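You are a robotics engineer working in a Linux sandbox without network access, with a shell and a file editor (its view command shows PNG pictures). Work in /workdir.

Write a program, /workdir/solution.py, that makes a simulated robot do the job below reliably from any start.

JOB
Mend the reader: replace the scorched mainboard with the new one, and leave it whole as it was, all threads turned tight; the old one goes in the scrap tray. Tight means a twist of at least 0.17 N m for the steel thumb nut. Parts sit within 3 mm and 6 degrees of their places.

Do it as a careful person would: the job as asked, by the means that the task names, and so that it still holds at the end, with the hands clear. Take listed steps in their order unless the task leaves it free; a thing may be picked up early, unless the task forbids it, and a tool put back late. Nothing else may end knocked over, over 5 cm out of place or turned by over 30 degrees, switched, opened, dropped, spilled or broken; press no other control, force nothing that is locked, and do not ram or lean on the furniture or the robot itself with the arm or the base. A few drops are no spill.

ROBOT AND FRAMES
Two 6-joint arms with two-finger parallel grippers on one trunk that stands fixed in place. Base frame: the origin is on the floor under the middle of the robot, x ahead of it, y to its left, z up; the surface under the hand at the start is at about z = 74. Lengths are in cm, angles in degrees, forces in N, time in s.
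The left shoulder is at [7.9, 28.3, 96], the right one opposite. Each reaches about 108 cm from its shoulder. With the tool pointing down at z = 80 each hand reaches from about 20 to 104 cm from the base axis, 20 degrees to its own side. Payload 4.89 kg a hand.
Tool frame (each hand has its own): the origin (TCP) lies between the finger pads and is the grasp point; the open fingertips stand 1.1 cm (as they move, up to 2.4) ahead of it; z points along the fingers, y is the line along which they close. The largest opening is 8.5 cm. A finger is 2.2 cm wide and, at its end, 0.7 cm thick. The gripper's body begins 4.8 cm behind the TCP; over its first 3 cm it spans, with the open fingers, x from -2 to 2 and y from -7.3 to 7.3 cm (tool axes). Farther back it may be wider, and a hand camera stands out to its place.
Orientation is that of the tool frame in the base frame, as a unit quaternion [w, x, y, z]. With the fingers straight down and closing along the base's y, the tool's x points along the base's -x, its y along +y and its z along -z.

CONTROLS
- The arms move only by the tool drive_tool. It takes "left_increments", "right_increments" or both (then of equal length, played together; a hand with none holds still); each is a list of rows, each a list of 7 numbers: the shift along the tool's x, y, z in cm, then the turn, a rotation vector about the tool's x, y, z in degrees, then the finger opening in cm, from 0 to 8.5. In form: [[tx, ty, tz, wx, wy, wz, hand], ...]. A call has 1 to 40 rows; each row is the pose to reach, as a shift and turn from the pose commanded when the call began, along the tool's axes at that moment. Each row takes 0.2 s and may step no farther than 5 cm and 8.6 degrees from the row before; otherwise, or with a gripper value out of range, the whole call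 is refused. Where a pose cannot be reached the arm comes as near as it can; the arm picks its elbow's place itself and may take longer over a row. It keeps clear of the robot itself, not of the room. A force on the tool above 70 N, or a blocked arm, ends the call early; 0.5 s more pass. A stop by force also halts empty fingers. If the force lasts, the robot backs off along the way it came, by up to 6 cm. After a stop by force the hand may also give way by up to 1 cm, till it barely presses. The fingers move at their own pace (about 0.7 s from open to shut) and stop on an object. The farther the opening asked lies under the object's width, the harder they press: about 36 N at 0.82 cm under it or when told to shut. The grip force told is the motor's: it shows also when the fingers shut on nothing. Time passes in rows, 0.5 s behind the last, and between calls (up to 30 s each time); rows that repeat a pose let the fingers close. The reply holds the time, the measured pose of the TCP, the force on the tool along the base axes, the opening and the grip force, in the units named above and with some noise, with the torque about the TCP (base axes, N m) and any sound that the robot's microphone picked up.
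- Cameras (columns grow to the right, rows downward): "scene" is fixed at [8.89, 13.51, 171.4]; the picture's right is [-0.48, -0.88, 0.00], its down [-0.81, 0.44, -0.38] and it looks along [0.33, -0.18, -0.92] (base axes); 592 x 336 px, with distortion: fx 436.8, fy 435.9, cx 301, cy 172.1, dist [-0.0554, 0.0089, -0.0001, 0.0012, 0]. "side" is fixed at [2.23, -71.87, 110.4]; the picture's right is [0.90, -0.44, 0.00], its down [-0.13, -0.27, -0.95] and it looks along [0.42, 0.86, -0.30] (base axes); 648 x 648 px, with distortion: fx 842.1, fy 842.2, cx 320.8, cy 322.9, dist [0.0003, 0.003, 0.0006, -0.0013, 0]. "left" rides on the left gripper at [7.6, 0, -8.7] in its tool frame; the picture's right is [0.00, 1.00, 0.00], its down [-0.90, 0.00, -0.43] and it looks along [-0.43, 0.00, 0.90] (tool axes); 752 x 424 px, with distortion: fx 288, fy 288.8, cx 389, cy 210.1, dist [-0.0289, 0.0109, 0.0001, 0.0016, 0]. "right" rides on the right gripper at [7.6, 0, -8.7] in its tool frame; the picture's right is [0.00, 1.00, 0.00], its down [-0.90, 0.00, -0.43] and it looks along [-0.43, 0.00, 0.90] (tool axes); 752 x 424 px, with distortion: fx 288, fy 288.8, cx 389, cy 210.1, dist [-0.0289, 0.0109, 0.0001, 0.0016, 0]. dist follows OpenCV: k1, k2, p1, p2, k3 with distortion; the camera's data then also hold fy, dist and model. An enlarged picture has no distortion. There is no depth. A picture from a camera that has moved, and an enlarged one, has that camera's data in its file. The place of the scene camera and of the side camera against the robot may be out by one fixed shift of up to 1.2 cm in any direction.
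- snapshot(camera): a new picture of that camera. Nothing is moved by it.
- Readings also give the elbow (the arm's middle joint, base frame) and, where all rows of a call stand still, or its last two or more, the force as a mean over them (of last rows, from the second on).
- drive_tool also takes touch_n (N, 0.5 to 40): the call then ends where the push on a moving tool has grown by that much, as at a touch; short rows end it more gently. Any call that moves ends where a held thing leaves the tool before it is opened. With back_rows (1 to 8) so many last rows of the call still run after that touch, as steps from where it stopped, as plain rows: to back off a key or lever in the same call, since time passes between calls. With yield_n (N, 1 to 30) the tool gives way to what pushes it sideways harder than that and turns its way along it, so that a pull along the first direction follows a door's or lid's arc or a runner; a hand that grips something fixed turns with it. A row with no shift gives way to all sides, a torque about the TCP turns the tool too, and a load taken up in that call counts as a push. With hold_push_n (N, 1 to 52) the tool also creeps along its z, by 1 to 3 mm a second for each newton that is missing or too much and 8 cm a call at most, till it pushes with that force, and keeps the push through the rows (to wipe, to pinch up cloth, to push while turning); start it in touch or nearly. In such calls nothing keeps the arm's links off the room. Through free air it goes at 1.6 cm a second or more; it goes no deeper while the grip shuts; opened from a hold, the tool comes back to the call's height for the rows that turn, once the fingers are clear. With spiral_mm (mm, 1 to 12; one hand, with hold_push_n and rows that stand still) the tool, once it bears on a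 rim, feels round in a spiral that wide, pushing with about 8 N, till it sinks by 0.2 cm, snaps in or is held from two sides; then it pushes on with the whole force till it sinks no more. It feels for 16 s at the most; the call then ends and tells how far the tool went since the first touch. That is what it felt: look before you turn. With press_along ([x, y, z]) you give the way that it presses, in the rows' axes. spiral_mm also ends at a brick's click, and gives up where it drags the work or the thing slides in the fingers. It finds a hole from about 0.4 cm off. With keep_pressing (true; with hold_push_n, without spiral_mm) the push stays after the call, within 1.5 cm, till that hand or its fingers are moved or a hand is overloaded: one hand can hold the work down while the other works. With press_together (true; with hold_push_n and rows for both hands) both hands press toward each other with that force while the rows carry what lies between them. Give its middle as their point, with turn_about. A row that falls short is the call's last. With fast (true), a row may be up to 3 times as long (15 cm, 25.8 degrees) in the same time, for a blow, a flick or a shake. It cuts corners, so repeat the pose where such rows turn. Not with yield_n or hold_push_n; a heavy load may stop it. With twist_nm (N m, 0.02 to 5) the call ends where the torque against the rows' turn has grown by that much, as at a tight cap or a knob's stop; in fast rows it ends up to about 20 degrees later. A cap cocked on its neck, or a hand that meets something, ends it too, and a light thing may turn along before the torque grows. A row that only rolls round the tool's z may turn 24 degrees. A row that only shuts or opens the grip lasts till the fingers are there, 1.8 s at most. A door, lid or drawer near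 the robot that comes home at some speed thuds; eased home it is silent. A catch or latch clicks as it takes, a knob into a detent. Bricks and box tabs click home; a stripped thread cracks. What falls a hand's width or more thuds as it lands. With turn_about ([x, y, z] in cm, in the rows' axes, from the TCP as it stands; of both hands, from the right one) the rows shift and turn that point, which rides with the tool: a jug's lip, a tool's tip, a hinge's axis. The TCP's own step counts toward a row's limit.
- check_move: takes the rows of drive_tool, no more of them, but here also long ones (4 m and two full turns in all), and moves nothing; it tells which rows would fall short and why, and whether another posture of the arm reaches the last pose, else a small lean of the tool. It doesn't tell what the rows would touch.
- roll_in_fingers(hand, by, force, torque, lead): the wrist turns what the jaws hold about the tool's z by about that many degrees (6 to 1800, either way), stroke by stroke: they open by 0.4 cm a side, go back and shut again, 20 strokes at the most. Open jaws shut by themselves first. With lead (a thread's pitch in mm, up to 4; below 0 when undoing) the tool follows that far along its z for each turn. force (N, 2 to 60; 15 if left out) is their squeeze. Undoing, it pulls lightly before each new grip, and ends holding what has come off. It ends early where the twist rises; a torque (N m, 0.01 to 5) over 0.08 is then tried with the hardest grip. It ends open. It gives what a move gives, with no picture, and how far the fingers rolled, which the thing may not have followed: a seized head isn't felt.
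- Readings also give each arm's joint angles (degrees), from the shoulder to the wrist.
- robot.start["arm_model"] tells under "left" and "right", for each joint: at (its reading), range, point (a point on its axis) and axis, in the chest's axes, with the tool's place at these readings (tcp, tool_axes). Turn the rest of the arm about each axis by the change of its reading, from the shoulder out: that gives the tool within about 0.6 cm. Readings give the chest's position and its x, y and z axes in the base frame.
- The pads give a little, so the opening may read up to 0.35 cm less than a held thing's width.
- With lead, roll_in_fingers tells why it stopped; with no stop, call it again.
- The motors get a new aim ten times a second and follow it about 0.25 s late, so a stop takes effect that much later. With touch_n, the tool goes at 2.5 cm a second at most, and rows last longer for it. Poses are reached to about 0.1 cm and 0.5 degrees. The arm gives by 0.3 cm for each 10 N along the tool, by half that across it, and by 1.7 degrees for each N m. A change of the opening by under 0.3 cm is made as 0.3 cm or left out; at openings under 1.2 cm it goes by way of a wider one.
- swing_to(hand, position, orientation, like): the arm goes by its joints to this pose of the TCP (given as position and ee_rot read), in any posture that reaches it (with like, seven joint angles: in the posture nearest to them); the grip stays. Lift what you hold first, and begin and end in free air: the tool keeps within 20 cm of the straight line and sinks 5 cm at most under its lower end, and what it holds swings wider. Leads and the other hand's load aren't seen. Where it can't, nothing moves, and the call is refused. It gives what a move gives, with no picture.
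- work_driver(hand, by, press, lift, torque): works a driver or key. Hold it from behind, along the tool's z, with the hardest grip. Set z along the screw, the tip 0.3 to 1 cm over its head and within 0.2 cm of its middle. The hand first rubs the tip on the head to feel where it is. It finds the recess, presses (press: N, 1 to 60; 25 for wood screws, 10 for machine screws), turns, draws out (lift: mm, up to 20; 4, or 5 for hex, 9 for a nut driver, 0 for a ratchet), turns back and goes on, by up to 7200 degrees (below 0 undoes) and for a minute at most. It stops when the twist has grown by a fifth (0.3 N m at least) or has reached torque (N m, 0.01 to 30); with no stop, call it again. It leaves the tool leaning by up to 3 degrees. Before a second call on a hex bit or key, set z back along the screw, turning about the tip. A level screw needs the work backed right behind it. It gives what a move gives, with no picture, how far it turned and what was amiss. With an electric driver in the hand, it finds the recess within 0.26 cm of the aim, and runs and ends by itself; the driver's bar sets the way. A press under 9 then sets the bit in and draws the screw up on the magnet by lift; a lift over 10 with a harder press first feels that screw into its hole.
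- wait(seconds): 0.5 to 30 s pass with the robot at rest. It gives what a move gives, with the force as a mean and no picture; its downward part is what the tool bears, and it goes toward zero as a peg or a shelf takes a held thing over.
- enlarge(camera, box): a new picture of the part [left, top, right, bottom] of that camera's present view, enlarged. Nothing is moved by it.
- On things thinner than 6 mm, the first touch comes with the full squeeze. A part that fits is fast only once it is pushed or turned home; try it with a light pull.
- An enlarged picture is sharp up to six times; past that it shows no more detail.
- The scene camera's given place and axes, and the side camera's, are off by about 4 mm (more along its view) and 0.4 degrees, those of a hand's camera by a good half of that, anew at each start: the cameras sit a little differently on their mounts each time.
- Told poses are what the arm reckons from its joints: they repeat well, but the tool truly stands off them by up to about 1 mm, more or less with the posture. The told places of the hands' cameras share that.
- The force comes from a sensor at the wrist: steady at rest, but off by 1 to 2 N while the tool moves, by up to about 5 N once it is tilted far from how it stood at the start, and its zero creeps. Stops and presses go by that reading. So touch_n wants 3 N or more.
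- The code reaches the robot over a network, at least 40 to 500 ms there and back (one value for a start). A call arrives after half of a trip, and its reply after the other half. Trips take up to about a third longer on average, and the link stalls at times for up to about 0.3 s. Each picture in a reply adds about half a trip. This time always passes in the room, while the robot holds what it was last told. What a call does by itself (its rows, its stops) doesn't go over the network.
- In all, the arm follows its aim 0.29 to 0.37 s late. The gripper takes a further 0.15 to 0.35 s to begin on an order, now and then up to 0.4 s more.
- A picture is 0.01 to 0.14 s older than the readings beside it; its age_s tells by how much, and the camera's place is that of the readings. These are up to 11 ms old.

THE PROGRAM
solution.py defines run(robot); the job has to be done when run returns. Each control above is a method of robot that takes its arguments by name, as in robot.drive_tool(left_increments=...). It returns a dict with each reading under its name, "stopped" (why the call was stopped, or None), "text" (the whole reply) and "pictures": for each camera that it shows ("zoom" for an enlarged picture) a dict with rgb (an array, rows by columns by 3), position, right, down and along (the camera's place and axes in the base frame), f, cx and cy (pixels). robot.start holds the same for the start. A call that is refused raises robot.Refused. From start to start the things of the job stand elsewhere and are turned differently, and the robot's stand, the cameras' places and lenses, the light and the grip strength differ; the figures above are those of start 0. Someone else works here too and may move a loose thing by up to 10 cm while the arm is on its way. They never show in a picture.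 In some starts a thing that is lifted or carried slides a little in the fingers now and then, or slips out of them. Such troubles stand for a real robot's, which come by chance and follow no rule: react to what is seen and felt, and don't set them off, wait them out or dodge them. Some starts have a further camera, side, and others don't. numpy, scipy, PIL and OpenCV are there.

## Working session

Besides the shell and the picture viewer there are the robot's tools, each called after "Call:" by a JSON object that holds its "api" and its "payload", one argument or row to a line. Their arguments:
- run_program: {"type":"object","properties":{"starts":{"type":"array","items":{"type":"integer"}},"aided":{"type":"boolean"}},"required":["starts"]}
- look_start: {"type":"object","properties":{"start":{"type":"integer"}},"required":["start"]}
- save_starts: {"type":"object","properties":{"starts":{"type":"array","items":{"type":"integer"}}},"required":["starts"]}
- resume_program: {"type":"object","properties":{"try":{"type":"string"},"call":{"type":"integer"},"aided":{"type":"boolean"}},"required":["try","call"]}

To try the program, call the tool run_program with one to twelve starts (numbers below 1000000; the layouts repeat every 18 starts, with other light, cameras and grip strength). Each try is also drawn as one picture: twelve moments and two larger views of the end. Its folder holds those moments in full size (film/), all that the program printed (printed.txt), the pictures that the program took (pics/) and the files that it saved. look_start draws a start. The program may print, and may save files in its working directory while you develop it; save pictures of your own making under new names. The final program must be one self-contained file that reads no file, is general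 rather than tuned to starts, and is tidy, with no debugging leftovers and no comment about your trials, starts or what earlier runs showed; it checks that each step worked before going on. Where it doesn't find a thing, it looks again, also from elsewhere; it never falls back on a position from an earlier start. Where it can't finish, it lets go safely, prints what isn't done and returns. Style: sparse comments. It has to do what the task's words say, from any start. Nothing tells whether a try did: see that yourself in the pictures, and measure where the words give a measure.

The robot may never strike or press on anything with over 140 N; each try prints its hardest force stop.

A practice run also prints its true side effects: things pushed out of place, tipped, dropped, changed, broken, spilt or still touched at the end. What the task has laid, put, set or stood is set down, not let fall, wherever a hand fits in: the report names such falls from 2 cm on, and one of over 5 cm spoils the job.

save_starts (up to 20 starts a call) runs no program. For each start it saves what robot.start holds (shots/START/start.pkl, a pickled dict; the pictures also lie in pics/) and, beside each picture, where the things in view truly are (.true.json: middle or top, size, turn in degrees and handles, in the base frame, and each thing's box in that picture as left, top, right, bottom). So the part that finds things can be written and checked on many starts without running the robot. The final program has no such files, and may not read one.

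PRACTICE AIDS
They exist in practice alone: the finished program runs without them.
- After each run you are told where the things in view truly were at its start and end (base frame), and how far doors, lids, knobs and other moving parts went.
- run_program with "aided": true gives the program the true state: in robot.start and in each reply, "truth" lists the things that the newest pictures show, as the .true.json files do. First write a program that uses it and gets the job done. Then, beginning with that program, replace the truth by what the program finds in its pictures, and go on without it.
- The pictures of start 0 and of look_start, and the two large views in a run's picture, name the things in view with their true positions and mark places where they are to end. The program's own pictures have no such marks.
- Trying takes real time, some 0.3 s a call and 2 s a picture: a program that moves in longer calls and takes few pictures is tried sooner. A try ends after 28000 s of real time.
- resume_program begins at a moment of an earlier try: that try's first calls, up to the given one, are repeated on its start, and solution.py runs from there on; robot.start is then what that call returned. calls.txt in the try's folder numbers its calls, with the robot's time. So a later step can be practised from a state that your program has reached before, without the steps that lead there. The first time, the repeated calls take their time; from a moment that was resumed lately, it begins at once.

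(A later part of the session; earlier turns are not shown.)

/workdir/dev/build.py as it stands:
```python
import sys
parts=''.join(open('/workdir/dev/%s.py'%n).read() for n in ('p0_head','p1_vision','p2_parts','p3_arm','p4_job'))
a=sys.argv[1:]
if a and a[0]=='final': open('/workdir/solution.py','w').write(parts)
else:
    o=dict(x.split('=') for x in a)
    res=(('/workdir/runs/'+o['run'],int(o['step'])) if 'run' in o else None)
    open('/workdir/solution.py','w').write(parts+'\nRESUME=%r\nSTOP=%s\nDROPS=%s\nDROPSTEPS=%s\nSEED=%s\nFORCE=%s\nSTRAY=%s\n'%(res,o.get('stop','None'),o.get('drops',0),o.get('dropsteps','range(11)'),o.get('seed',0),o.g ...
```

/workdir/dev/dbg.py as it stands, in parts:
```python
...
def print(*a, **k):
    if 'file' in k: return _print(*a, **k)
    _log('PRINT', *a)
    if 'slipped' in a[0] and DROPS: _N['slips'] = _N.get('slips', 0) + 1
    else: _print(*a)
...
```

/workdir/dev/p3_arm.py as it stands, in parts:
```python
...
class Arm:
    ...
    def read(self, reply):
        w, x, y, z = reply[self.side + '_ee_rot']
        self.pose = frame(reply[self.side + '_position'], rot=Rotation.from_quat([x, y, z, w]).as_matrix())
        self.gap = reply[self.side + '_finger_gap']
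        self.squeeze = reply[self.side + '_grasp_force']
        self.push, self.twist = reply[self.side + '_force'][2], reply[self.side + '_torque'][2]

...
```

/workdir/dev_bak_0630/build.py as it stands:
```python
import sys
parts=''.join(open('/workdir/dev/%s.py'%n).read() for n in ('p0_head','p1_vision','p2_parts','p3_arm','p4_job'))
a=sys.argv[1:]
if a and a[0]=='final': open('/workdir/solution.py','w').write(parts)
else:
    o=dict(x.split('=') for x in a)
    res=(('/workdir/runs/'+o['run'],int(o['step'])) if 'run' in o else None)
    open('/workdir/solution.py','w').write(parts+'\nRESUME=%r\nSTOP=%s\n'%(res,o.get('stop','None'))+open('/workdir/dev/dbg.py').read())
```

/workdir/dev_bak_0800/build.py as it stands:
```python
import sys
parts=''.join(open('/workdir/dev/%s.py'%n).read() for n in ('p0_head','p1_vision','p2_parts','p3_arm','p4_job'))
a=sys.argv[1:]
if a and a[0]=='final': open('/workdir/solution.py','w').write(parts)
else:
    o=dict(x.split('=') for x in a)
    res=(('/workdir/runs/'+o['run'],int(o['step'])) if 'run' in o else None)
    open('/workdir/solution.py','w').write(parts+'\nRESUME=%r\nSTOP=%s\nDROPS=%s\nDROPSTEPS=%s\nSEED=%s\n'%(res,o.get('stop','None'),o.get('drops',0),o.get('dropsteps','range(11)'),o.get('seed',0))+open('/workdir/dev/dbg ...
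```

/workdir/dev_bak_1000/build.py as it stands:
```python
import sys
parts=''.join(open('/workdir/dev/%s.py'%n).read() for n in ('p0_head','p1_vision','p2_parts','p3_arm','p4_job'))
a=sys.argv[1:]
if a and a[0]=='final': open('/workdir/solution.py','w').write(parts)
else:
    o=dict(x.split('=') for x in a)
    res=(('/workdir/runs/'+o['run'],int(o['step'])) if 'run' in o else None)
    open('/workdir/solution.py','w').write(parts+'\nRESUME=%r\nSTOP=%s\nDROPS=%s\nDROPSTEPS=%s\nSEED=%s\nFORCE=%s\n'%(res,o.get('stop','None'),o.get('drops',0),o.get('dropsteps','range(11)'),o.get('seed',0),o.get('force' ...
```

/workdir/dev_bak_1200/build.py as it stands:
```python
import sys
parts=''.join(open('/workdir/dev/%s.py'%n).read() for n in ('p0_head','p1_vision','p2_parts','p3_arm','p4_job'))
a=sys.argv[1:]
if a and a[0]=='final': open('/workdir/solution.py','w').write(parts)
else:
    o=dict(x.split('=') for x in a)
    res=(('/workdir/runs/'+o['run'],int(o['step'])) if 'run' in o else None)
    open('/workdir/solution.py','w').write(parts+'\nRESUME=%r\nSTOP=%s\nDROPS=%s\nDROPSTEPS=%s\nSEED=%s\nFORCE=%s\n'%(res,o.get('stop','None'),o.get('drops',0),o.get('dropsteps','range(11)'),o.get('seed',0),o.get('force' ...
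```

```bash
cd /workdir/runs/036_start1066 && grep -v "refine\|choose\|search" log.txt | cut -c1-170 | sed -n 1,200p | grep -v "reach_round\|\] pick\|withdraw\|\] find\|\] measure" | head -130
```

```text
[   1 1236.8] ===== 9 screw the first thumb nut tight
[   1 1236.8] fasten first thumb nut
[   1 1236.8] fit first thumb nut
[   1 1236.8]    -> left  [43.6   4.81 82.42] w45 t0 width 2.38 cost 0.0 crowd 0.0 sink 0.00 stretch 42.5 room 16.6
[   2 1238.9]     l 6  [47.72  5.95 89.01] w42 t0.1 gap 3.48 0.1 F [-0.1, -0.1, -0.4] T [0.05, 0.0, -0.02]  
[   4 1245.0]     l 22  [43.89  0.41 88.18] w-51 t0.2 gap 3.48 0.0 F [0.5, -0.2, -0.6] T [0.04, 0.11, -0.03]  
[   5 1245.0]    -> first thumb nut (43.62 4.69 78.60 y-0.6 t0.0) from (43.60 4.81 79.50 y0.0 t0.0) anyhow
[   5 1245.0]    -> left  [43.62  4.69 81.52] w-45 t0 width 2.38 cost 0.0 crowd 0.0 sink 0.00 stretch 42.4 room 13.6
[   5 1245.0]    -> left  [43.62  4.69 81.52] w-45 t0 width 2.38 cost 0.0 crowd 0.0 sink 0.00 stretch 42.4 room 13.6
[   6 1248.3]     l 4  [43.68  4.64 88.03] w-46 t0.2 gap 3.48 0.0 F [0.2, -0.6, -0.6] T [0.12, 0.06, -0.02]  
[   7 1251.4]     l 12 {'touch_n': 5} [43.58  4.7  83.38] w-45 t0.2 gap 3.48 0.1 F [0.0, 0.2, -0.1] T [0.01, 0.03, 0.01]  
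[   8 1251.4]    -> first thumb nut (43.60 4.72 78.60 y-1.4 t0.0) from (43.62 4.69 78.60 y-0.6 t0.0) 
[   9 1253.1]     l 2  [43.58  4.69 83.29] w-46 t0.4 gap 3.48 0.2 F [0.2, 0.2, -0.3] T [0.0, 0.04, -0.01]  
[  10 1254.1]     l 2  [43.58  4.7  83.31] w-46 t0.2 gap 3.48 0.1 F [-0.1, -0.3, -0.6] T [0.06, 0.03, -0.01]  
[  11 1256.6]     l 9 {'touch_n': 5} [43.59  4.77 81.52] w-46 t0.2 gap 3.48 0.0 F [-0.2, -0.3, -0.4] T [0.07, 0.01, -0.01]  
[  12 1258.7]     l 1  [43.61  4.81 81.49] w-46 t0.2 gap 2.33 33.3 F [0.2, 1.1, -0.6] T [0.08, 0.05, 0.02]  
[  13 1260.5]     l 6 {'touch_n': 7} [43.63  4.79 83.27] w-46 t0.2 gap 2.33 33.2 F [-0.1, -0.2, -0.9] T [0.05, 0.0, 0.0]  
[  14 1262.2]     l 5  [42.77 10.29 83.15] w-40 t0.1 gap 2.33 33.3 F [0.4, -0.2, -1.1] T [0.04, 0.08, -0.01]  
[  15 1262.2]    -> cover (42.45 10.79 76.00 y100.3 t0.0) from (42.49 10.85 76.00 y100.7 t0.0) 
[  15 1262.2] gauge left
[  16 1262.2]    -> hold change [ 0.07 -0.09 -0.18] [ 0.  0. -0.]
[  16 1262.2] insert left 
[  16 1262.2]    -> tool [43.45  4.95 81.67]
[  17 1264.5]     l 6  [43.41  4.91 83.35] w-35 t0.1 gap 2.33 33.0 F [0.2, 0.0, -1.0] T [0.04, 0.06, -0.02]  
[  18 1265.6]     l 2  [43.5   4.91 83.44] w-35 t0.1 gap 2.33 33.7 F [0.2, 0.0, -1.1] T [0.02, 0.06, -0.02]  
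[  19 1266.6]     l 2  [43.4   5.02 83.32] w-35 t0.1 gap 2.33 33.3 F [0.4, 0.0, -0.7] T [0.04, 0.04, 0.0]  
[  20 1269.5]     l 17 {'touch_n': 5} [43.45  4.93 82.15] w-35 t0.1 gap 2.33 33.3 F [0.3, -0.2, 0.0] T [0.01, 0.06, 0.02] stopped in row 12 (left hand): the force on the 
[  20 1269.5] wiggle left 
[  22 1275.9]     l 1  [43.59  4.88 82.02] w-35 t0.6 gap 2.33 34.1 F [2.8, -2.6, 1.0] T [0.03, 0.02, -0.01]  
[  22 1275.9]     l 24 {'hold_push_n': 8} [43.59  4.88 82.02] w-35 t0.6 gap 2.33 34.1 F [2.8, -2.6, 1.0] T [0.03, 0.02, -0.01]  
[  22 1275.9] wiggle left 
[  24 1282.2]     l 1  [43.41  4.97 81.27] w-35 t0.2 gap 2.33 32.5 F [-2.3, -0.7, 0.6] T [0.03, 0.05, -0.02]  
[  24 1282.2]     l 24 {'hold_push_n': 8} [43.41  4.97 81.27] w-35 t0.2 gap 2.33 32.5 F [-2.3, -0.7, 0.6] T [0.03, 0.05, -0.02]  
[  25 1283.4]     l 1  [43.49  4.96 81.25] w-35 t0.2 gap 3.52 0.1 F [0.3, -0.1, -0.5] T [0.04, 0.07, 0.0]  
[  26 1284.7]     l 3  [43.47  4.93 82.84] w-35 t0.2 gap 3.52 0.1 F [0.2, 0.0, -1.0] T [0.04, 0.05, 0.0]  
[  26 1284.7]    -> left  [43.54  4.79 81.52] w-35 t0 width 2.38 cost 0.0 crowd 0.0 sink 0.00 stretch 42.3 room 14.0
[  27 1286.8]     l 7  [42.86  9.91 85.97] w-39 t0.2 gap 3.52 0.1 F [0.2, -0.4, -0.7] T [0.08, 0.06, -0.02]  
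[  28 1286.8]    -> cover (42.32 10.91 76.00 y99.6 t0.0) from (42.45 10.79 76.00 y100.3 t0.0) 
[  29 1286.8]    -> first thumb nut (43.38 4.96 78.60 y99.6 t0.0) from (43.34 4.90 78.60 y99.6 t0.0) 
[  29 1286.8]    -> left  [43.38  4.96 81.52] w-35 t0 width 2.38 cost 0.0 crowd 0.0 sink 0.00 stretch 42.0 room 14.1
[  30 1288.5]     l 3  [42.7   9.98 85.96] w-40 t0.2 gap 3.52 0.1 F [0.2, -0.6, -0.1] T [0.12, 0.05, -0.02]  
[  31 1288.5]    -> cover (42.30 10.88 76.00 y99.5 t0.0) from (42.32 10.91 76.00 y99.6 t0.0) 
[  32 1288.5]    -> first thumb nut (43.37 4.93 78.60 y99.5 t0.0) from (43.31 4.86 78.60 y99.5 t0.0) 
[  32 1288.5]    -> left  [43.37  4.93 81.52] w-35 t0 width 2.38 cost 0.0 crowd 0.0 sink 0.00 stretch 42.0 room 14.1
[  33 1290.7]     l 5  [43.42  4.92 83.37] w-36 t0.4 gap 3.52 0.1 F [0.2, -0.1, -0.1] T [0.02, 0.04, -0.02]  
[  34 1290.7]    -> first thumb nut (43.37 4.98 78.60 y99.5 t0.0) from (43.37 4.93 78.60 y99.5 t0.0) 
[  35 1291.9]     l 2  [43.39  5.02 83.28] w-36 t0.2 gap 3.52 0.1 F [0.3, -0.1, -0.7] T [0.05, 0.06, 0.0]  
[  36 1292.9]     l 2  [43.31  5.01 83.4 ] w-35 t0.4 gap 3.52 0.0 F [0.5, 0.0, -0.3] T [0.05, 0.09, 0.0]  
[  37 1295.4]     l 9 {'touch_n': 5} [43.38  4.95 81.44] w-36 t0.2 gap 3.52 0.1 F [0.4, -0.3, 0.1] T [0.06, 0.09, 0.0]  
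[  37 1295.4] screw_down left first thumb nut
[  38 1300.0]     l 12  [43.39  4.97 81.53] w160 t0.3 gap 2.4 33.9 F [-0.1, -0.2, -0.8] T [0.07, -0.02, -0.01]  
[  40 1307.0]     l 1  [43.42  4.96 81.42] w-160 t0.5 gap 2.4 34.1 F [3.0, -0.7, -0.8] T [0.13, 0.05, -0.02]  
[  40 1307.0]     l 14 {'twist_nm': 0.1, 'hold_push_n': 4} [43.42  4.96 81.42] w-160 t0.5 gap 2.4 34.1 F [3.0, -0.7, -0.8] T [0.13, 0.05, -0.02]  
[  41 1312.4]     l 17  [43.38  4.94 81.41] w160 t0.1 gap 2.35 32.4 F [0.0, -0.3, -0.8] T [0.02, 0.05, -0.01]  
[  43 1318.5]     l 1  [43.41  4.98 81.32] w-160 t0.0 gap 2.33 32.5 F [-0.1, 0.0, 2.9] T [0.06, 0.1, -0.04]  
[  43 1318.5]     l 14 {'twist_nm': 0.1, 'hold_push_n': 4} [43.41  4.98 81.32] w-160 t0.0 gap 2.33 32.5 F [-0.1, 0.0, 2.9] T [0.06, 0.1, -0.04]  
[  44 1323.8]     l 17  [43.41  4.94 81.3 ] w160 t0.1 gap 2.35 34.1 F [0.2, 0.1, -0.7] T [0.02, 0.04, 0.0]  
[  46 1330.0]     l 1  [43.4   4.95 81.18] w-160 t0.2 gap 2.35 33.4 F [3.3, -0.2, -0.6] T [0.0, 0.08, -0.02]  
[  46 1330.0]     l 14 {'twist_nm': 0.1, 'hold_push_n': 4} [43.4   4.95 81.18] w-160 t0.2 gap 2.35 33.4 F [3.3, -0.2, -0.6] T [0.0, 0.08, -0.02]  
[  47 1335.0]     l 17  [43.38  4.95 81.26] w161 t0.1 gap 2.4 33.7 F [0.1, -0.4, -0.6] T [0.05, 0.05, -0.01]  
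[  49 1341.1]     l 1  [43.41  4.96 81.18] w-160 t0.1 gap 2.4 34.1 F [-0.1, 0.2, 2.3] T [0.02, 0.1, 0.02]  
[  49 1341.1]     l 14 {'twist_nm': 0.1, 'hold_push_n': 4} [43.41  4.96 81.18] w-160 t0.1 gap 2.4 34.1 F [-0.1, 0.2, 2.3] T [0.02, 0.1, 0.02]  
[  50 1346.5]     l 17  [43.38  4.98 81.15] w160 t0.2 gap 2.35 32.6 F [0.1, -0.5, -0.7] T [0.07, 0.05, 0.01]  
[  52 1351.7]     l 1  [43.39  4.98 81.06] w-160 t0.2 gap 2.33 32.1 F [-0.3, 0.3, 2.3] T [0.03, 0.05, 0.0]  
[  52 1351.7]     l 14 {'twist_nm': 0.1, 'hold_push_n': 4} [43.39  4.98 81.06] w-160 t0.2 gap 2.33 32.1 F [-0.3, 0.3, 2.3] T [0.03, 0.05, 0.0]  
[  53 1357.1]     l 17  [43.39  4.95 81.03] w160 t0.1 gap 2.35 33.8 F [0.2, 0.0, -0.8] T [0.04, 0.0, 0.0]  
[  55 1368.2]     l 1  [43.38  4.93 80.91] w-160 t0.0 gap 2.35 33.6 F [0.9, 0.1, 0.0] T [0.06, 0.07, -0.03]  
[  55 1368.2]     l 36 {'twist_nm': 0.1, 'hold_push_n': 4} [43.38  4.93 80.91] w-160 t0.0 gap 2.35 33.6 F [0.9, 0.1, 0.0] T [0.06, 0.07, -0.03]  
[  56 1373.4]     l 17  [43.39  4.94 81.09] w160 t0.1 gap 2.4 33.2 F [0.5, -0.1, -0.6] T [0.03, 0.06, 0.0]  
[  57 1379.7]     l 36 {'twist_nm': 0.1, 'hold_push_n': 4} [43.39  4.95 80.98] w-82 t0.2 gap 2.35 33.3 F [0.0, 0.1, 0.3] T [0.01, -0.03, -0.07] stopped in row 29 (left ha
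[  57 1379.7] turn_tight left first thumb nut
[  58 1381.0]     l 1  [43.38  4.95 80.97] w-82 t0.2 gap 3.45 0.0 F [0.0, -0.2, -0.6] T [0.03, 0.06, 0.01]  
[  59 1383.8]     l 7  [43.37  4.96 80.98] w9 t0.0 gap 2.35 33.6 F [0.2, 0.2, 0.4] T [0.13, 0.07, 0.02]  
[  60 1384.7]     l 1  [43.34  5.01 80.94] w7 t0.3 gap 2.35 33.1 F [-0.4, 2.6, 2.0] T [0.14, 0.1, -0.01]  
[  61 1385.5]     l 1  [43.33  4.99 80.94] w5 t0.2 gap 2.35 33.3 F [-0.5, 3.5, 2.6] T [0.02, 0.12, 0.01]  
[  62 1386.3]     l 1  [43.33  4.97 80.94] w3 t0.3 gap 2.35 33.4 F [-0.9, 3.9, 2.8] T [0.0, 0.07, 0.02]  
[  63 1387.2]     l 1  [43.32  4.96 80.94] w1 t0.3 gap 2.35 32.8 F [-0.5, 0.2, 2.1] T [0.09, 0.05, 0.03]  
[  64 1388.0]     l 1  [43.33  4.96 80.94] w-1 t0.3 gap 2.35 33.3 F [-1.2, 0.5, 4.6] T [0.09, 0.08, 0.02]  
[  65 1388.9]     l 1  [43.34  4.95 80.93] w-3 t0.2 gap 2.33 33.0 F [-3.9, 0.5, 2.6] T [0.07, 0.03, -0.03]  
[  66 1389.7]     l 1  [43.34  4.94 80.93] w-5 t0.4 gap 2.33 33.1 F [-3.1, 0.6, 2.5] T [0.06, 0.13, 0.01]  
[  67 1390.6]     l 1  [43.32  4.93 80.93] w-8 t0.2 gap 2.33 32.6 F [-3.1, 0.6, 2.6] T [0.0, 0.2, 0.02]  
[  68 1391.4]     l 1  [43.32  4.92 80.93] w-9 t0.3 gap 2.33 32.7 F [-4.0, 0.8, 5.6] T [0.08, 0.07, 0.04]  
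[  69 1392.3]     l 1  [43.32  4.89 80.93] w-11 t0.4 gap 2.33 32.6 F [-3.4, 0.6, 2.7] T [0.03, 0.13, 0.02]  
[  70 1393.1]     l 1  [43.31  4.88 80.93] w-13 t0.2 gap 2.33 32.9 F [-3.0, 0.5, 3.0] T [0.0, 0.23, 0.04]  
[  71 1394.0]     l 1  [43.31  4.88 80.93] w-15 t0.3 gap 2.33 33.0 F [-2.7, -3.2, 2.1] T [0.11, 0.09, 0.03]  
[  72 1395.0]     l 1  [43.3   4.87 80.92] w-17 t0.3 gap 2.33 33.1 F [-2.9, -3.2, 1.8] T [0.13, 0.08, 0.02]  
[  73 1395.9]     l 1  [43.29  4.87 80.92] w-19 t0.2 gap 2.33 32.9 F [-3.2, -3.2, 2.3] T [0.01, 0.13, 0.03]  
[  74 1396.7]     l 1  [43.28  4.86 80.92] w-21 t0.2 gap 2.33 33.0 F [-3.4, -2.5, 4.5] T [0.05, 0.11, 0.05]  
[  75 1397.6]     l 1  [43.28  4.85 80.92] w-23 t0.3 gap 2.33 33.2 F [-2.9, -2.9, 2.1] T [0.04, 0.04, 0.03]  
[  76 1398.4]     l 1  [43.27  4.85 80.92] w-25 t0.4 gap 2.33 32.9 F [-2.8, -2.9, 1.7] T [0.07, 0.04, 0.04]  
[  77 1399.2]     l 1  [43.27  4.84 80.92] w-27 t0.3 gap 2.33 33.2 F [-3.6, -2.5, 4.6] T [0.04, 0.06, 0.04]  
[  78 1400.1]     l 1  [43.27  4.84 80.9 ] w-29 t0.5 gap 2.33 32.9 F [-3.3, -2.9, 2.3] T [0.07, 0.02, 0.04]  
[  79 1401.0]     l 1  [43.3   4.84 80.89] w-31 t0.3 gap 2.33 33.4 F [-5.4, -2.1, 4.9] T [-0.01, 0.13, 0.02]  
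[  80 1401.9]     l 1  [43.3   4.84 80.89] w-33 t0.4 gap 2.33 32.8 F [-3.2, -2.6, 2.7] T [0.05, 0.0, 0.03]  
[  81 1402.7]     l 1  [43.29  4.84 80.89] w-35 t0.4 gap 2.33 32.8 F [-3.3, -2.9, 2.0] T [0.06, 0.02, 0.05]  
[  82 1403.6]     l 1  [43.28  4.83 80.89] w-37 t0.5 gap 2.33 32.6 F [-3.1, -2.7, 1.8] T [0.04, 0.04, 0.04]  
[  83 1404.4]     l 1  [43.27  4.83 80.88] w-39 t0.4 gap 2.33 32.8 F [-3.6, -2.9, 4.4] T [0.12, 0.04, 0.05]  
[  84 1409.2]     l 12  [43.37  4.91 80.81] w160 t0.3 gap 2.35 34.0 F [-0.8, -0.1, 2.1] T [0.05, 0.03, -0.01]  
[  85 1416.0]     l 36 {'twist_nm': 0.1, 'hold_push_n': 4} [43.42  5.01 80.75] w14 t0.3 gap 2.35 33.1 F [0.1, 0.1, -0.3] T [0.02, 0.01, -0.09] stopped in row 17 (left han
[  85 1416.0] turn_tight left first thumb nut
[  86 1417.2]     l 1  [43.42  5.01 80.75] w14 t0.3 gap 3.45 0.1 F [-0.1, -0.3, -0.6] T [0.06, 0.01, -0.01]  
[  87 1419.9]     l 4  [43.42  5.01 80.95] w14 t0.3 gap 2.35 33.7 F [-0.4, 0.9, 0.4] T [-0.06, 0.08, 0.09]  
[  88 1420.7]     l 1  [43.43  5.02 80.95] w12 t0.3 gap 2.35 33.4 F [-0.2, -0.1, 1.1] T [0.14, -0.07, 0.09]  
[  89 1421.6]     l 1  [43.43  5.03 80.95] w10 t0.3 gap 2.35 33.9 F [-1.3, 1.3, 7.2] T [0.02, 0.05, 0.2]  
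[  90 1422.4]     l 1  [43.43  5.04 80.94] w8 t0.3 gap 2.35 34.0 F [-1.8, 1.3, 10.0] T [0.08, 0.07, 0.2]  
[  91 1423.3]     l 1  [43.43  5.05 80.94] w6 t0.2 gap 2.35 34.2 F [-2.1, 1.7, 10.1] T [0.02, 0.0, 0.25]  
[  92 1424.1]     l 1  [43.46  5.06 80.93] w4 t0.4 gap 2.35 33.7 F [-1.2, 1.5, 9.2] T [0.06, 0.09, 0.26]  
[  93 1425.8]     l 1  [43.46  5.06 80.93] w4 t0.4 gap 3.48 0.0 F [0.1, -0.4, -0.5] T [0.09, 0.06, 0.0]  
[  94 1427.0]     l 3  [43.35  5.02 82.84] w4 t0.3 gap 3.48 0.0 F [-0.4, -0.2, -0.9] T [0.05, -0.03, 0.01]  
[  95 1427.9]     r 1  [ 41.9  -27.04 101.97] w-2 t0.3 gap 6.8 0.1 F [-0.8, 0.0, 0.5] T [-0.04, -0.1, 0.01]  
[  96 1429.0] ===== 10 screw the second thumb nut tight
[  96 1429.0] fasten second thumb nut
[  96 1429.0] fit second thumb nut
[  96 1429.0]    -> left  [29.9   5.84 76.92] w9 t0 width 2.38 cost 0.0 crowd 0.0 sink 0.00 stretch 31.6 room 12.7
[  97 1431.4]     l 8  [33.69  3.73 83.43] w8 t0.3 gap 3.48 0.1 F [0.4, -0.5, -0.6] T [0.11, 0.1, 0.0]  
[  98 1431.4]    -> second thumb nut (29.92 5.83 74.00 y0.0 t0.0) from (29.90 5.84 74.00 y0.0 t0.0) 
[  98 1431.4]    -> left  [29.92  5.83 76.92] w9 t0 width 2.38 cost 0.0 crowd 0.0 sink 0.00 stretch 31.7 room 12.7
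[  99 1433.2]     l 4  [29.82  5.86 83.2 ] w9 t0.2 gap 3.48 0.0 F [0.3, -0.5, -0.4] T [0.1, 0.07, -0.01]  
[ 100 1436.1]     l 11 {'touch_n': 5} [29.97  5.75 78.73] w8 t0.4 gap 3.48 0.1 F [-0.5, -0.2, -0.1] T [0.05, -0.04, -0.02]  
[ 101 1436.1]    -> second thumb nut (29.89 5.84 74.00 y0.0 t0.0) from (29.92 5.83 74.00 y0.0 t0.0) 
[ 102 1437.6]     l 2  [29.85  5.87 78.74] w9 t0.5 gap 3.48 0.0 F [0.3, -0.4, -0.6] T [0.08, 0.09, 0.01]  
[ 103 1438.6]     l 2  [29.94  5.85 78.74] w9 t0.2 gap 3.48 0.0 F [0.1, 0.1, -0.8] T [0.01, 0.07, 0.01]  
[ 104 1441.1]     l 9 {'touch_n': 5} [29.87  5.84 76.91] w8 t0.5 gap 3.48 0.1 F [-0.1, -0.4, -0.7] T [0.07, 0.01, 0.02]  
[ 105 1442.5]     l 1  [29.86  5.84 76.91] w8 t0.5 gap 2.4 33.8 F [0.0, -0.1, -0.4] T [0.04, 0.03, 0.02]  
[ 106 1447.0]     l 19 {'touch_n': 7} [29.82  5.85 83.73] w8 t0.3 gap 2.4 33.8 F [0.0, -0.1, -1.1] T [0.05, 0.03, -0.01]  
[ 107 1449.3]     l 8  [43.22 10.56 83.67] w3 t0.2 gap 2.4 33.5 F [0.1, -0.3, -1.5] T [0.04, 0.05, 0.0]  
[ 108 1449.3]    -> cover (43.48 10.96 76.00 y91.5 t0.0) from (42.30 10.88 76.00 y99.5 t0.0) 
[ 108 1449.3] gauge left
[ 109 1449.3]    -> hold change [-0.07  0.04 -0.01] [ 0. -0. -0.]
[ 109 1449.3] insert left 
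```

```bash
cd /workdir/runs && python - <<'E'
import glob,re,collections
out=[];spur=0;n=0
for f in sorted(glob.glob('0[23]*/log.txt')):
    t=open(f).read()
    if '===== 10' not in t or '===== 9' not in t: continue
    a,b=t.split('===== 9')[1].split('===== 10')
    y=lambda s:[float(x) for x in re.findall(r'-> cover \([^)]*y([\d.-]+) t',s)]
    if y(a) and y(b):
        d=(y(b)[0]-y(a)[-1]+90)%180-90
        out.append((abs(d),f[:16],a.count('] turn_tight'),b.count('] turn_tight')))
out.sort(reverse=True); print(len(out)); print([(round(o[0],1),*o[1:]) for o in out[:8]])
print(collections.Counter(o[2] for o in out),collections.Counter(o[3] for o in out))
E
```

```text
67
[(8.0, '036_start1066/lo', 2, 1), (0.7, '025_start1016/lo', 1, 1), (0.6, '030_start1042/lo', 1, 1), (0.5, '035_start1063/lo', 1, 1), (0.5, '021_start63/log.', 1, 1), (0.4, '035_start1065/lo', 1, 1), (0.4, '029_start1044/lo', 1, 1), (0.4, '028_start1035/lo', 1, 1)]
Counter({1: 66, 2: 1}) Counter({1: 66, 0: 1})
```

```bash
cd /workdir/dev && rm -rf ../dev_bak_1430 && cp -r /workdir/dev /workdir/dev_bak_1430 && python build.py final && cd .. && python -m py_compile solution.py && awk 'length>120' solution.py | wc -l && grep -n "DEBUG\|open(\|pickle\|RESUME" solution.py; wc -l solution.py; python -m pyflakes solution.py 2>/dev/null | head
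```

```text
0
1757 solution.py
```

Call:
{"api": "run_program", "payload": {
  "starts": [540012,540013,540014,540015,540016,540017,540018,540019,540020,540021,540022,540023]
}}

```text
start 540012: the program ran to its end; ended at 970 s after 379 calls; force stops 0; side effects: none; picture: runs/037_start540012/film.png
truly, at the start (base frame, cm): reader housing middle [52.0, 12.4, 76.7], turned -111.0 degrees; mainboard middle [65.4, -8.4, 75.9], turned 12.0 degrees; yellow cover middle [52.3, 13.0, 77.8], turned -111.0 degrees; steel thumb nut middle [54.4, 18.7, 78.8], turned -111.0 degrees; steel thumb nut middle [50.1, 7.3, 78.8], turned -111.0 degrees; scrap tray top [49.7, -13.9, 74.4], turned 92.0 degrees; scrap tray middle [49.7, -13.9, 75.3], turned 92.0 degrees; spare rest middle [65.4, -8.4, 74.7], turned -78.0 degrees; leaflet middle [84.5, 2.9, 87.3], turned -79.0 degrees
truly, at the end (base frame, cm): reader housing middle [51.3, 12.2, 76.7], turned -110.0 degrees; mainboard middle [51.5, 12.8, 76.1], turned -20.0 degrees; yellow cover middle [51.5, 12.8, 77.8], turned -110.0 degrees; steel thumb nut middle [53.6, 18.5, 78.8], turned -77.0 degrees; steel thumb nut middle [49.5, 7.0, 78.8], turned -24.0 degrees; scorched mainboard middle [49.7, -13.9, 74.9], turned -88.0 degrees; scrap tray top [49.7, -13.9, 74.4], turned 92.0 degrees; scrap tray middle [49.7, -13.9, 75.3], turned 92.0 degrees; spare rest middle [65.4, -8.4, 74.7], turned -78.0 degrees
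Trying again: the second thumb nut is no longer where it was.
Trying again: the second thumb nut slipped from the fingers.
The reader is mended: new board in, both nuts tight, the old board in the scrap tray.

start 540013: the program ran to its end; ended at 839 s after 359 calls; force stops 0; side effects: none; picture: runs/037_start540013/film.png
truly, at the start (base frame, cm): reader housing middle [40.1, 15.2, 76.7], turned -95.0 degrees; mainboard middle [54.0, -9.4, 75.9], turned -24.0 degrees; yellow cover middle [40.1, 15.8, 77.8], turned -95.0 degrees; steel thumb nut middle [40.7, 21.9, 78.8], turned -95.0 degrees; steel thumb nut middle [39.6, 9.7, 78.8], turned -95.0 degrees; scrap tray top [38.6, -9.0, 74.4], turned 18.0 degrees; spare rest middle [54.0, -9.4, 74.7], turned -114.0 degrees; leaflet middle [74.2, 7.0, 87.3], turned -80.0 degrees; scrap tray middle [38.6, -9.0, 75.3], turned 18.0 degrees
truly, at the end (base frame, cm): reader housing middle [40.4, 13.6, 76.7], turned -95.0 degrees; mainboard middle [40.5, 14.3, 76.1], turned -5.0 degrees; white clamp bar middle [40.4, 14.3, 77.1], turned -95.0 degrees; yellow cover middle [40.5, 14.2, 77.8], turned -95.0 degrees; steel thumb nut middle [41.0, 20.4, 78.8], turned 2.0 degrees; steel thumb nut middle [40.0, 8.2, 78.8], turned -19.0 degrees; scorched mainboard middle [38.6, -9.1, 74.9], turned 18.0 degrees; scrap tray top [38.6, -9.0, 74.4], turned 18.0 degrees; scrap tray middle [38.6, -9.0, 75.3], turned 18.0 degrees; spare rest middle [54.0, -9.4, 74.7], turned -114.0 degrees
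The reader is mended: new board in, both nuts tight, the old board in the scrap tray.

start 540014: the program ran to its end; ended at 858 s after 367 calls; force stops 0; side effects: none; picture: runs/037_start540014/film.png
truly, at the start (base frame, cm): reader housing middle [62.9, 14.6, 76.7], turned -83.0 degrees; mainboard middle [68.1, -14.2, 75.9], turned 2.0 degrees; yellow cover middle [62.8, 15.3, 77.8], turned -83.0 degrees; steel thumb nut middle [62.1, 21.3, 78.8], turned -83.0 degrees; steel thumb nut middle [63.5, 9.2, 78.8], turned -83.0 degrees; scrap tray top [53.5, -9.0, 74.4], turned -40.0 degrees; scrap tray middle [53.5, -9.0, 75.3], turned -40.0 degrees; spare rest middle [68.1, -14.2, 74.7], turned -88.0 degrees; leaflet middle [84.6, -3.7, 87.3], turned -84.0 degrees
truly, at the end (base frame, cm): reader housing middle [63.4, 13.8, 76.7], turned -83.0 degrees; mainboard middle [63.4, 14.4, 76.1], turned 7.0 degrees; white clamp bar middle [63.4, 14.4, 77.1], turned -83.0 degrees; yellow cover middle [63.4, 14.4, 77.8], turned -83.0 degrees; steel thumb nut middle [62.6, 20.5, 78.8], turned -14.0 degrees; steel thumb nut middle [64.1, 8.4, 78.8], turned -5.0 degrees; scorched mainboard middle [53.5, -9.1, 74.9], turned -40.0 degrees; scrap tray top [53.5, -9.0, 74.4], turned -40.0 degrees; scrap tray middle [53.5, -9.0, 75.3], turned -40.0 degrees; spare rest middle [68.1, -14.2, 74.7], turned -88.0 degrees
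Trying again: the place for the cover is not free.
Trying again: the second thumb nut slipped from the fingers.
The reader is mended: new board in, both nuts tight, the old board in the scrap tray.

start 540015: the program ran to its end; ended at 893 s after 348 calls; force stops 0; side effects: none; picture: runs/037_start540015/film.png
truly, at the start (base frame, cm): reader housing middle [86.9, 0.3, 76.7], turned -95.0 degrees; mainboard middle [87.8, -19.6, 75.9], turned 10.0 degrees; yellow cover middle [86.9, 1.0, 77.8], turned -95.0 degrees; steel thumb nut middle [87.5, 7.1, 78.8], turned -95.0 degrees; steel thumb nut middle [86.3, -5.1, 78.8], turned -95.0 degrees; scrap tray top [76.0, -20.3, 74.4], turned -90.0 degrees; scrap tray middle [76.0, -20.3, 75.3], turned -90.0 degrees; spare rest middle [87.8, -19.6, 74.7], turned -80.0 degrees; spray bottle middle [43.0, -68.0, 93.5], turned -110.0 degrees
truly, at the end (base frame, cm): reader housing middle [86.6, 0.2, 76.7], turned -95.0 degrees; mainboard middle [86.6, 0.8, 76.1], turned -5.0 degrees; white clamp bar middle [86.7, 0.9, 77.1], turned -96.0 degrees; yellow cover middle [86.7, 0.8, 77.8], turned -95.0 degrees; steel thumb nut middle [87.3, 6.9, 78.8], turned -29.0 degrees; steel thumb nut middle [86.1, -5.2, 78.8], turned -1.0 degrees; scorched mainboard middle [76.0, -20.3, 74.9], turned 90.0 degrees; scrap tray top [76.0, -20.3, 74.4], turned -90.0 degrees; spray bottle middle [43.0, -68.0, 93.5], turned -110.0 degrees; scrap tray middle [76.0, -20.3, 75.3], turned -90.0 degrees
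The reader is mended: new board in, both nuts tight, the old board in the scrap tray.

start 540016: the program ran to its end; ended at 864 s after 348 calls; force stops 0; side effects: none; picture: runs/037_start540016/film.png
truly, at the start (base frame, cm): reader housing middle [50.1, 10.9, 76.7], turned -83.0 degrees; mainboard middle [51.5, -9.6, 75.9], turned -22.0 degrees; yellow cover middle [50.0, 11.6, 77.8], turned -83.0 degrees; steel thumb nut middle [49.3, 17.6, 78.8], turned -83.0 degrees; steel thumb nut middle [50.7, 5.5, 78.8], turned -83.0 degrees; scrap tray top [34.5, -0.4, 74.4], turned -91.0 degrees; leaflet middle [70.5, 0.6, 87.3], turned -84.0 degrees; spare rest middle [51.5, -9.6, 74.7], turned -112.0 degrees; scrap tray middle [34.5, -0.4, 75.3], turned -91.0 degrees
truly, at the end (base frame, cm): reader housing middle [49.6, 11.9, 76.7], turned -83.0 degrees; mainboard middle [49.5, 12.4, 76.1], turned 7.0 degrees; white clamp bar middle [49.5, 12.4, 77.1], turned -83.0 degrees; yellow cover middle [49.5, 12.5, 77.8], turned -82.0 degrees; steel thumb nut middle [48.7, 18.5, 78.8], turned -20.0 degrees; steel thumb nut middle [50.3, 6.5, 78.8], turned 0.0 degrees; scorched mainboard middle [34.5, -0.3, 74.9], turned 89.0 degrees; scrap tray top [34.5, -0.4, 74.4], turned -91.0 degrees; spare rest middle [51.5, -9.6, 74.7], turned -112.0 degrees; scrap tray middle [34.5, -0.4, 75.3], turned -91.0 degrees; leaflet middle [70.5, 0.6, 87.3], turned -84.0 degrees
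The reader is mended: new board in, both nuts tight, the old board in the scrap tray.

start 540017: the program ran to its end; ended at 871 s after 374 calls; force stops 0; side effects: none; picture: runs/037_start540017/film.png
truly, at the start (base frame, cm): reader housing middle [70.8, 17.2, 76.7], turned -93.0 degrees; mainboard middle [77.3, -10.2, 75.9], turned -26.0 degrees; yellow cover middle [70.8, 17.8, 77.8], turned -93.0 degrees; steel thumb nut middle [71.2, 23.9, 78.8], turned -93.0 degrees; steel thumb nut middle [70.5, 11.7, 78.8], turned -93.0 degrees; scrap tray top [61.0, -20.3, 74.4], turned -90.0 degrees; scrap tray middle [61.0, -20.3, 75.3], turned -90.0 degrees; spare rest middle [77.3, -10.2, 74.7], turned -116.0 degrees; leaflet middle [93.9, -7.2, 87.3], turned -92.0 degrees
truly, at the end (base frame, cm): reader housing middle [71.2, 16.8, 76.7], turned -94.0 degrees; mainboard middle [71.2, 17.5, 76.1], turned -4.0 degrees; white clamp bar middle [71.2, 17.4, 77.1], turned -94.0 degrees; yellow cover middle [71.2, 17.4, 77.8], turned -94.0 degrees; steel thumb nut middle [71.6, 23.5, 78.8], turned 6.0 degrees; steel thumb nut middle [70.8, 11.4, 78.8], turned -29.0 degrees; scorched mainboard middle [61.1, -20.5, 74.9], turned 90.0 degrees; scrap tray top [61.0, -20.3, 74.4], turned -90.0 degrees; scrap tray middle [61.0, -20.3, 75.3], turned -90.0 degrees
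Trying again: the clamp bar is no longer where it was.
The reader is mended: new board in, both nuts tight, the old board in the scrap tray.

start 540018: the program ran to its end; ended at 941 s after 360 calls; force stops 0; side effects: none; picture: runs/037_start540018/film.png
truly, at the start (base frame, cm): reader housing middle [39.4, 14.5, 76.7], turned -117.0 degrees; mainboard middle [40.0, -5.5, 75.9], turned -3.0 degrees; yellow cover middle [39.7, 15.1, 77.8], turned -117.0 degrees; steel thumb nut middle [42.5, 20.6, 78.8], turned -117.0 degrees; steel thumb nut middle [37.0, 9.7, 78.8], turned -117.0 degrees; scrap tray top [36.0, -20.3, 74.4], turned -90.0 degrees; spare rest middle [40.0, -5.5, 74.7], turned -93.0 degrees; leaflet middle [72.7, 16.3, 87.3], turned -74.0 degrees; scrap tray middle [36.0, -20.3, 75.3], turned -90.0 degrees
truly, at the end (base frame, cm): reader housing middle [40.0, 14.0, 76.7], turned -117.0 degrees; mainboard middle [40.4, 14.6, 76.1], turned -27.0 degrees; white clamp bar middle [40.3, 14.7, 77.1], turned -117.0 degrees; yellow cover middle [40.3, 14.6, 77.8], turned -117.0 degrees; steel thumb nut middle [43.1, 20.0, 78.8], turned -21.0 degrees; steel thumb nut middle [37.6, 9.2, 78.8], turned -37.0 degrees; scorched mainboard middle [36.0, -20.3, 74.9], turned -90.0 degrees; scrap tray top [36.0, -20.3, 74.4], turned -90.0 degrees; scrap tray middle [36.0, -20.3, 75.3], turned -90.0 degrees; spare rest middle [40.0, -5.5, 74.7], turned -93.0 degrees; leaflet middle [72.7, 16.3, 87.3], turned -74.0 degrees
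Trying again: the scorched board slipped from the fingers.
The reader is mended: new board in, both nuts tight, the old board in the scrap tray.

start 540019: the program ran to its end; ended at 812 s after 357 calls; force stops 0; side effects: none; picture: runs/037_start540019/film.png
truly, at the start (base frame, cm): reader housing middle [63.3, 9.2, 76.7], turned -109.0 degrees; mainboard middle [74.4, -18.9, 75.9], turned 8.0 degrees; yellow cover middle [63.5, 9.8, 77.8], turned -109.0 degrees; steel thumb nut middle [65.5, 15.5, 78.8], turned -109.0 degrees; steel thumb nut middle [61.5, 4.0, 78.8], turned -109.0 degrees; scrap tray top [51.0, -20.3, 74.4], turned -90.0 degrees; scrap tray middle [51.0, -20.3, 75.3], turned -90.0 degrees; spare rest middle [74.4, -18.9, 74.7], turned -82.0 degrees; leaflet middle [90.7, 4.8, 87.3], turned -88.0 degrees
truly, at the end (base frame, cm): reader housing middle [63.0, 8.0, 76.7], turned -110.0 degrees; mainboard middle [63.2, 8.6, 76.1], turned -20.0 degrees; white clamp bar middle [63.2, 8.7, 77.1], turned -110.0 degrees; yellow cover middle [63.2, 8.5, 77.8], turned -110.0 degrees; steel thumb nut middle [65.3, 14.3, 78.8], turned -23.0 degrees; steel thumb nut middle [61.1, 2.9, 78.8], turned -17.0 degrees; scorched mainboard middle [51.0, -20.3, 74.9], turned -90.0 degrees; scrap tray top [51.0, -20.3, 74.4], turned -90.0 degrees; scrap tray middle [51.0, -20.3, 75.3], turned -90.0 degrees; spare rest middle [74.4, -18.9, 74.7], turned -82.0 degrees
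The reader is mended: new board in, both nuts tight, the old board in the scrap tray.

start 540020: the program ran to its end; ended at 887 s after 381 calls; force stops 0; side effects: none; picture: runs/037_start540020/film.png
truly, at the start (base frame, cm): reader housing middle [37.2, 19.5, 76.7], turned -48.0 degrees; mainboard middle [44.4, -17.4, 75.9], turned 1.0 degrees; yellow cover middle [36.7, 20.0, 77.8], turned -48.0 degrees; steel thumb nut middle [32.7, 24.5, 78.8], turned -48.0 degrees; steel thumb nut middle [40.8, 15.5, 78.8], turned -48.0 degrees; scrap tray top [42.8, -1.7, 74.4], turned -173.0 degrees; leaflet middle [71.9, 2.4, 87.3], turned -82.0 degrees; scrap tray middle [42.8, -1.7, 75.3], turned -173.0 degrees; spare rest middle [44.4, -17.4, 74.7], turned -89.0 degrees
truly, at the end (base frame, cm): reader housing middle [37.0, 19.9, 76.7], turned -48.0 degrees; mainboard middle [36.6, 20.4, 76.1], turned 43.0 degrees; white clamp bar middle [36.7, 20.4, 77.1], turned -47.0 degrees; yellow cover middle [36.6, 20.4, 77.8], turned -48.0 degrees; steel thumb nut middle [32.5, 24.9, 78.8], turned 38.0 degrees; steel thumb nut middle [40.7, 15.9, 78.8], turned -175.0 degrees; scorched mainboard middle [43.1, -1.9, 74.9], turned 6.0 degrees; scrap tray top [43.1, -1.9, 74.4], turned -174.0 degrees; spare rest middle [44.4, -17.4, 74.7], turned -89.0 degrees; scrap tray middle [43.1, -1.9, 75.3], turned -174.0 degrees
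Trying again: the first thumb nut slipped from the fingers.
The reader is mended: new board in, both nuts tight, the old board in the scrap tray.

start 540021: the program ran to its end; ended at 887 s after 343 calls; force stops 0; side effects: none; picture: runs/037_start540021/film.png
truly, at the start (base frame, cm): reader housing middle [44.3, 6.6, 76.7], turned -134.0 degrees; mainboard middle [53.4, -10.9, 75.9], turned -1.0 degrees; yellow cover middle [44.7, 7.1, 77.8], turned -134.0 degrees; steel thumb nut middle [49.0, 11.4, 78.8], turned -134.0 degrees; steel thumb nut middle [40.4, 2.7, 78.8], turned -134.0 degrees; scrap tray top [36.0, -20.3, 74.4], turned -90.0 degrees; spare rest middle [53.4, -10.9, 74.7], turned -91.0 degrees; scrap tray middle [36.0, -20.3, 75.3], turned -90.0 degrees; leaflet middle [71.8, 7.1, 87.3], turned -97.0 degrees
truly, at the end (base frame, cm): reader housing middle [43.8, 5.9, 76.7], turned -134.0 degrees; mainboard middle [44.4, 6.4, 76.1], turned -44.0 degrees; white clamp bar middle [44.3, 6.4, 77.1], turned -134.0 degrees; yellow cover middle [44.3, 6.3, 77.8], turned -134.0 degrees; steel thumb nut middle [48.5, 10.8, 78.8], turned -77.0 degrees; steel thumb nut middle [40.0, 2.0, 78.8], turned -43.0 degrees; scorched mainboard middle [36.0, -20.4, 74.9], turned -90.0 degrees; scrap tray top [36.0, -20.3, 74.4], turned -90.0 degrees; scrap tray middle [36.0, -20.3, 75.3], turned -90.0 degrees; spare rest middle [53.4, -10.9, 74.7], turned -91.0 degrees
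The reader is mended: new board in, both nuts tight, the old board in the scrap tray.

start 540022: the program ran to its end; ended at 882 s after 367 calls; force stops 0; side effects: none; picture: runs/037_start540022/film.png
truly, at the start (base frame, cm): reader housing middle [42.7, 10.7, 76.7], turned -79.0 degrees; mainboard middle [49.6, -9.3, 75.9], turned 8.0 degrees; yellow cover middle [42.5, 11.3, 77.8], turned -79.0 degrees; steel thumb nut middle [41.3, 17.3, 78.8], turned -79.0 degrees; steel thumb nut middle [43.7, 5.3, 78.8], turned -79.0 degrees; scrap tray top [36.0, -20.3, 74.4], turned -90.0 degrees; spare rest middle [49.6, -9.3, 74.7], turned -82.0 degrees; leaflet middle [70.1, 0.1, 87.3], turned -95.0 degrees; scrap tray middle [36.0, -20.3, 75.3], turned -90.0 degrees
truly, at the end (base frame, cm): reader housing middle [43.4, 10.8, 76.7], turned -78.0 degrees; mainboard middle [43.2, 11.5, 76.1], turned 12.0 degrees; white clamp bar middle [43.2, 11.4, 77.1], turned -78.0 degrees; yellow cover middle [43.3, 11.4, 77.8], turned -78.0 degrees; steel thumb nut middle [41.9, 17.4, 78.8], turned 8.0 degrees; steel thumb nut middle [44.5, 5.5, 78.8], turned 1.0 degrees; scorched mainboard middle [36.0, -20.3, 74.9], turned 90.0 degrees; scrap tray top [36.0, -20.3, 74.4], turned -90.0 degrees; scrap tray middle [36.0, -20.3, 75.3], turned -90.0 degrees; spare rest middle [49.6, -9.3, 74.7], turned -82.0 degrees; leaflet middle [70.1, 0.1, 87.3], turned -95.0 degrees
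Trying again: the clamp bar is no longer where it was.
The reader is mended: new board in, both nuts tight, the old board in the scrap tray.

start 540023: the program ran to its end; ended at 890 s after 354 calls; force stops 0; side effects: none; picture: runs/037_start540023/film.png
truly, at the start (base frame, cm): reader housing middle [38.1, 8.8, 76.7], turned -144.0 degrees; mainboard middle [55.4, -15.4, 75.9], turned -9.0 degrees; yellow cover middle [38.6, 9.2, 77.8], turned -144.0 degrees; steel thumb nut middle [43.6, 12.7, 78.8], turned -144.0 degrees; steel thumb nut middle [33.7, 5.6, 78.8], turned -144.0 degrees; scrap tray top [36.0, -20.3, 74.4], turned -90.0 degrees; spare rest middle [55.4, -15.4, 74.7], turned -99.0 degrees; leaflet middle [66.5, 16.5, 87.3], turned -100.0 degrees; scrap tray middle [36.0, -20.3, 75.3], turned -90.0 degrees
truly, at the end (base frame, cm): reader housing middle [38.3, 9.3, 76.7], turned -143.0 degrees; mainboard middle [38.8, 9.8, 76.1], turned -53.0 degrees; white clamp bar middle [38.8, 9.7, 77.1], turned -143.0 degrees; yellow cover middle [38.8, 9.7, 77.8], turned -143.0 degrees; steel thumb nut middle [43.7, 13.4, 78.8], turned -33.0 degrees; steel thumb nut middle [33.9, 6.1, 78.8], turned -68.0 degrees; scorched mainboard middle [36.0, -20.3, 74.9], turned -89.0 degrees; scrap tray top [36.0, -20.3, 74.4], turned -90.0 degrees; scrap tray middle [36.0, -20.3, 75.3], turned -90.0 degrees; spare rest middle [55.4, -15.4, 74.7], turned -99.0 degrees; leaflet middle [66.5, 16.5, 87.3], turned -100.0 degrees
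The reader is mended: new board in, both nuts tight, the old board in the scrap tray.
```

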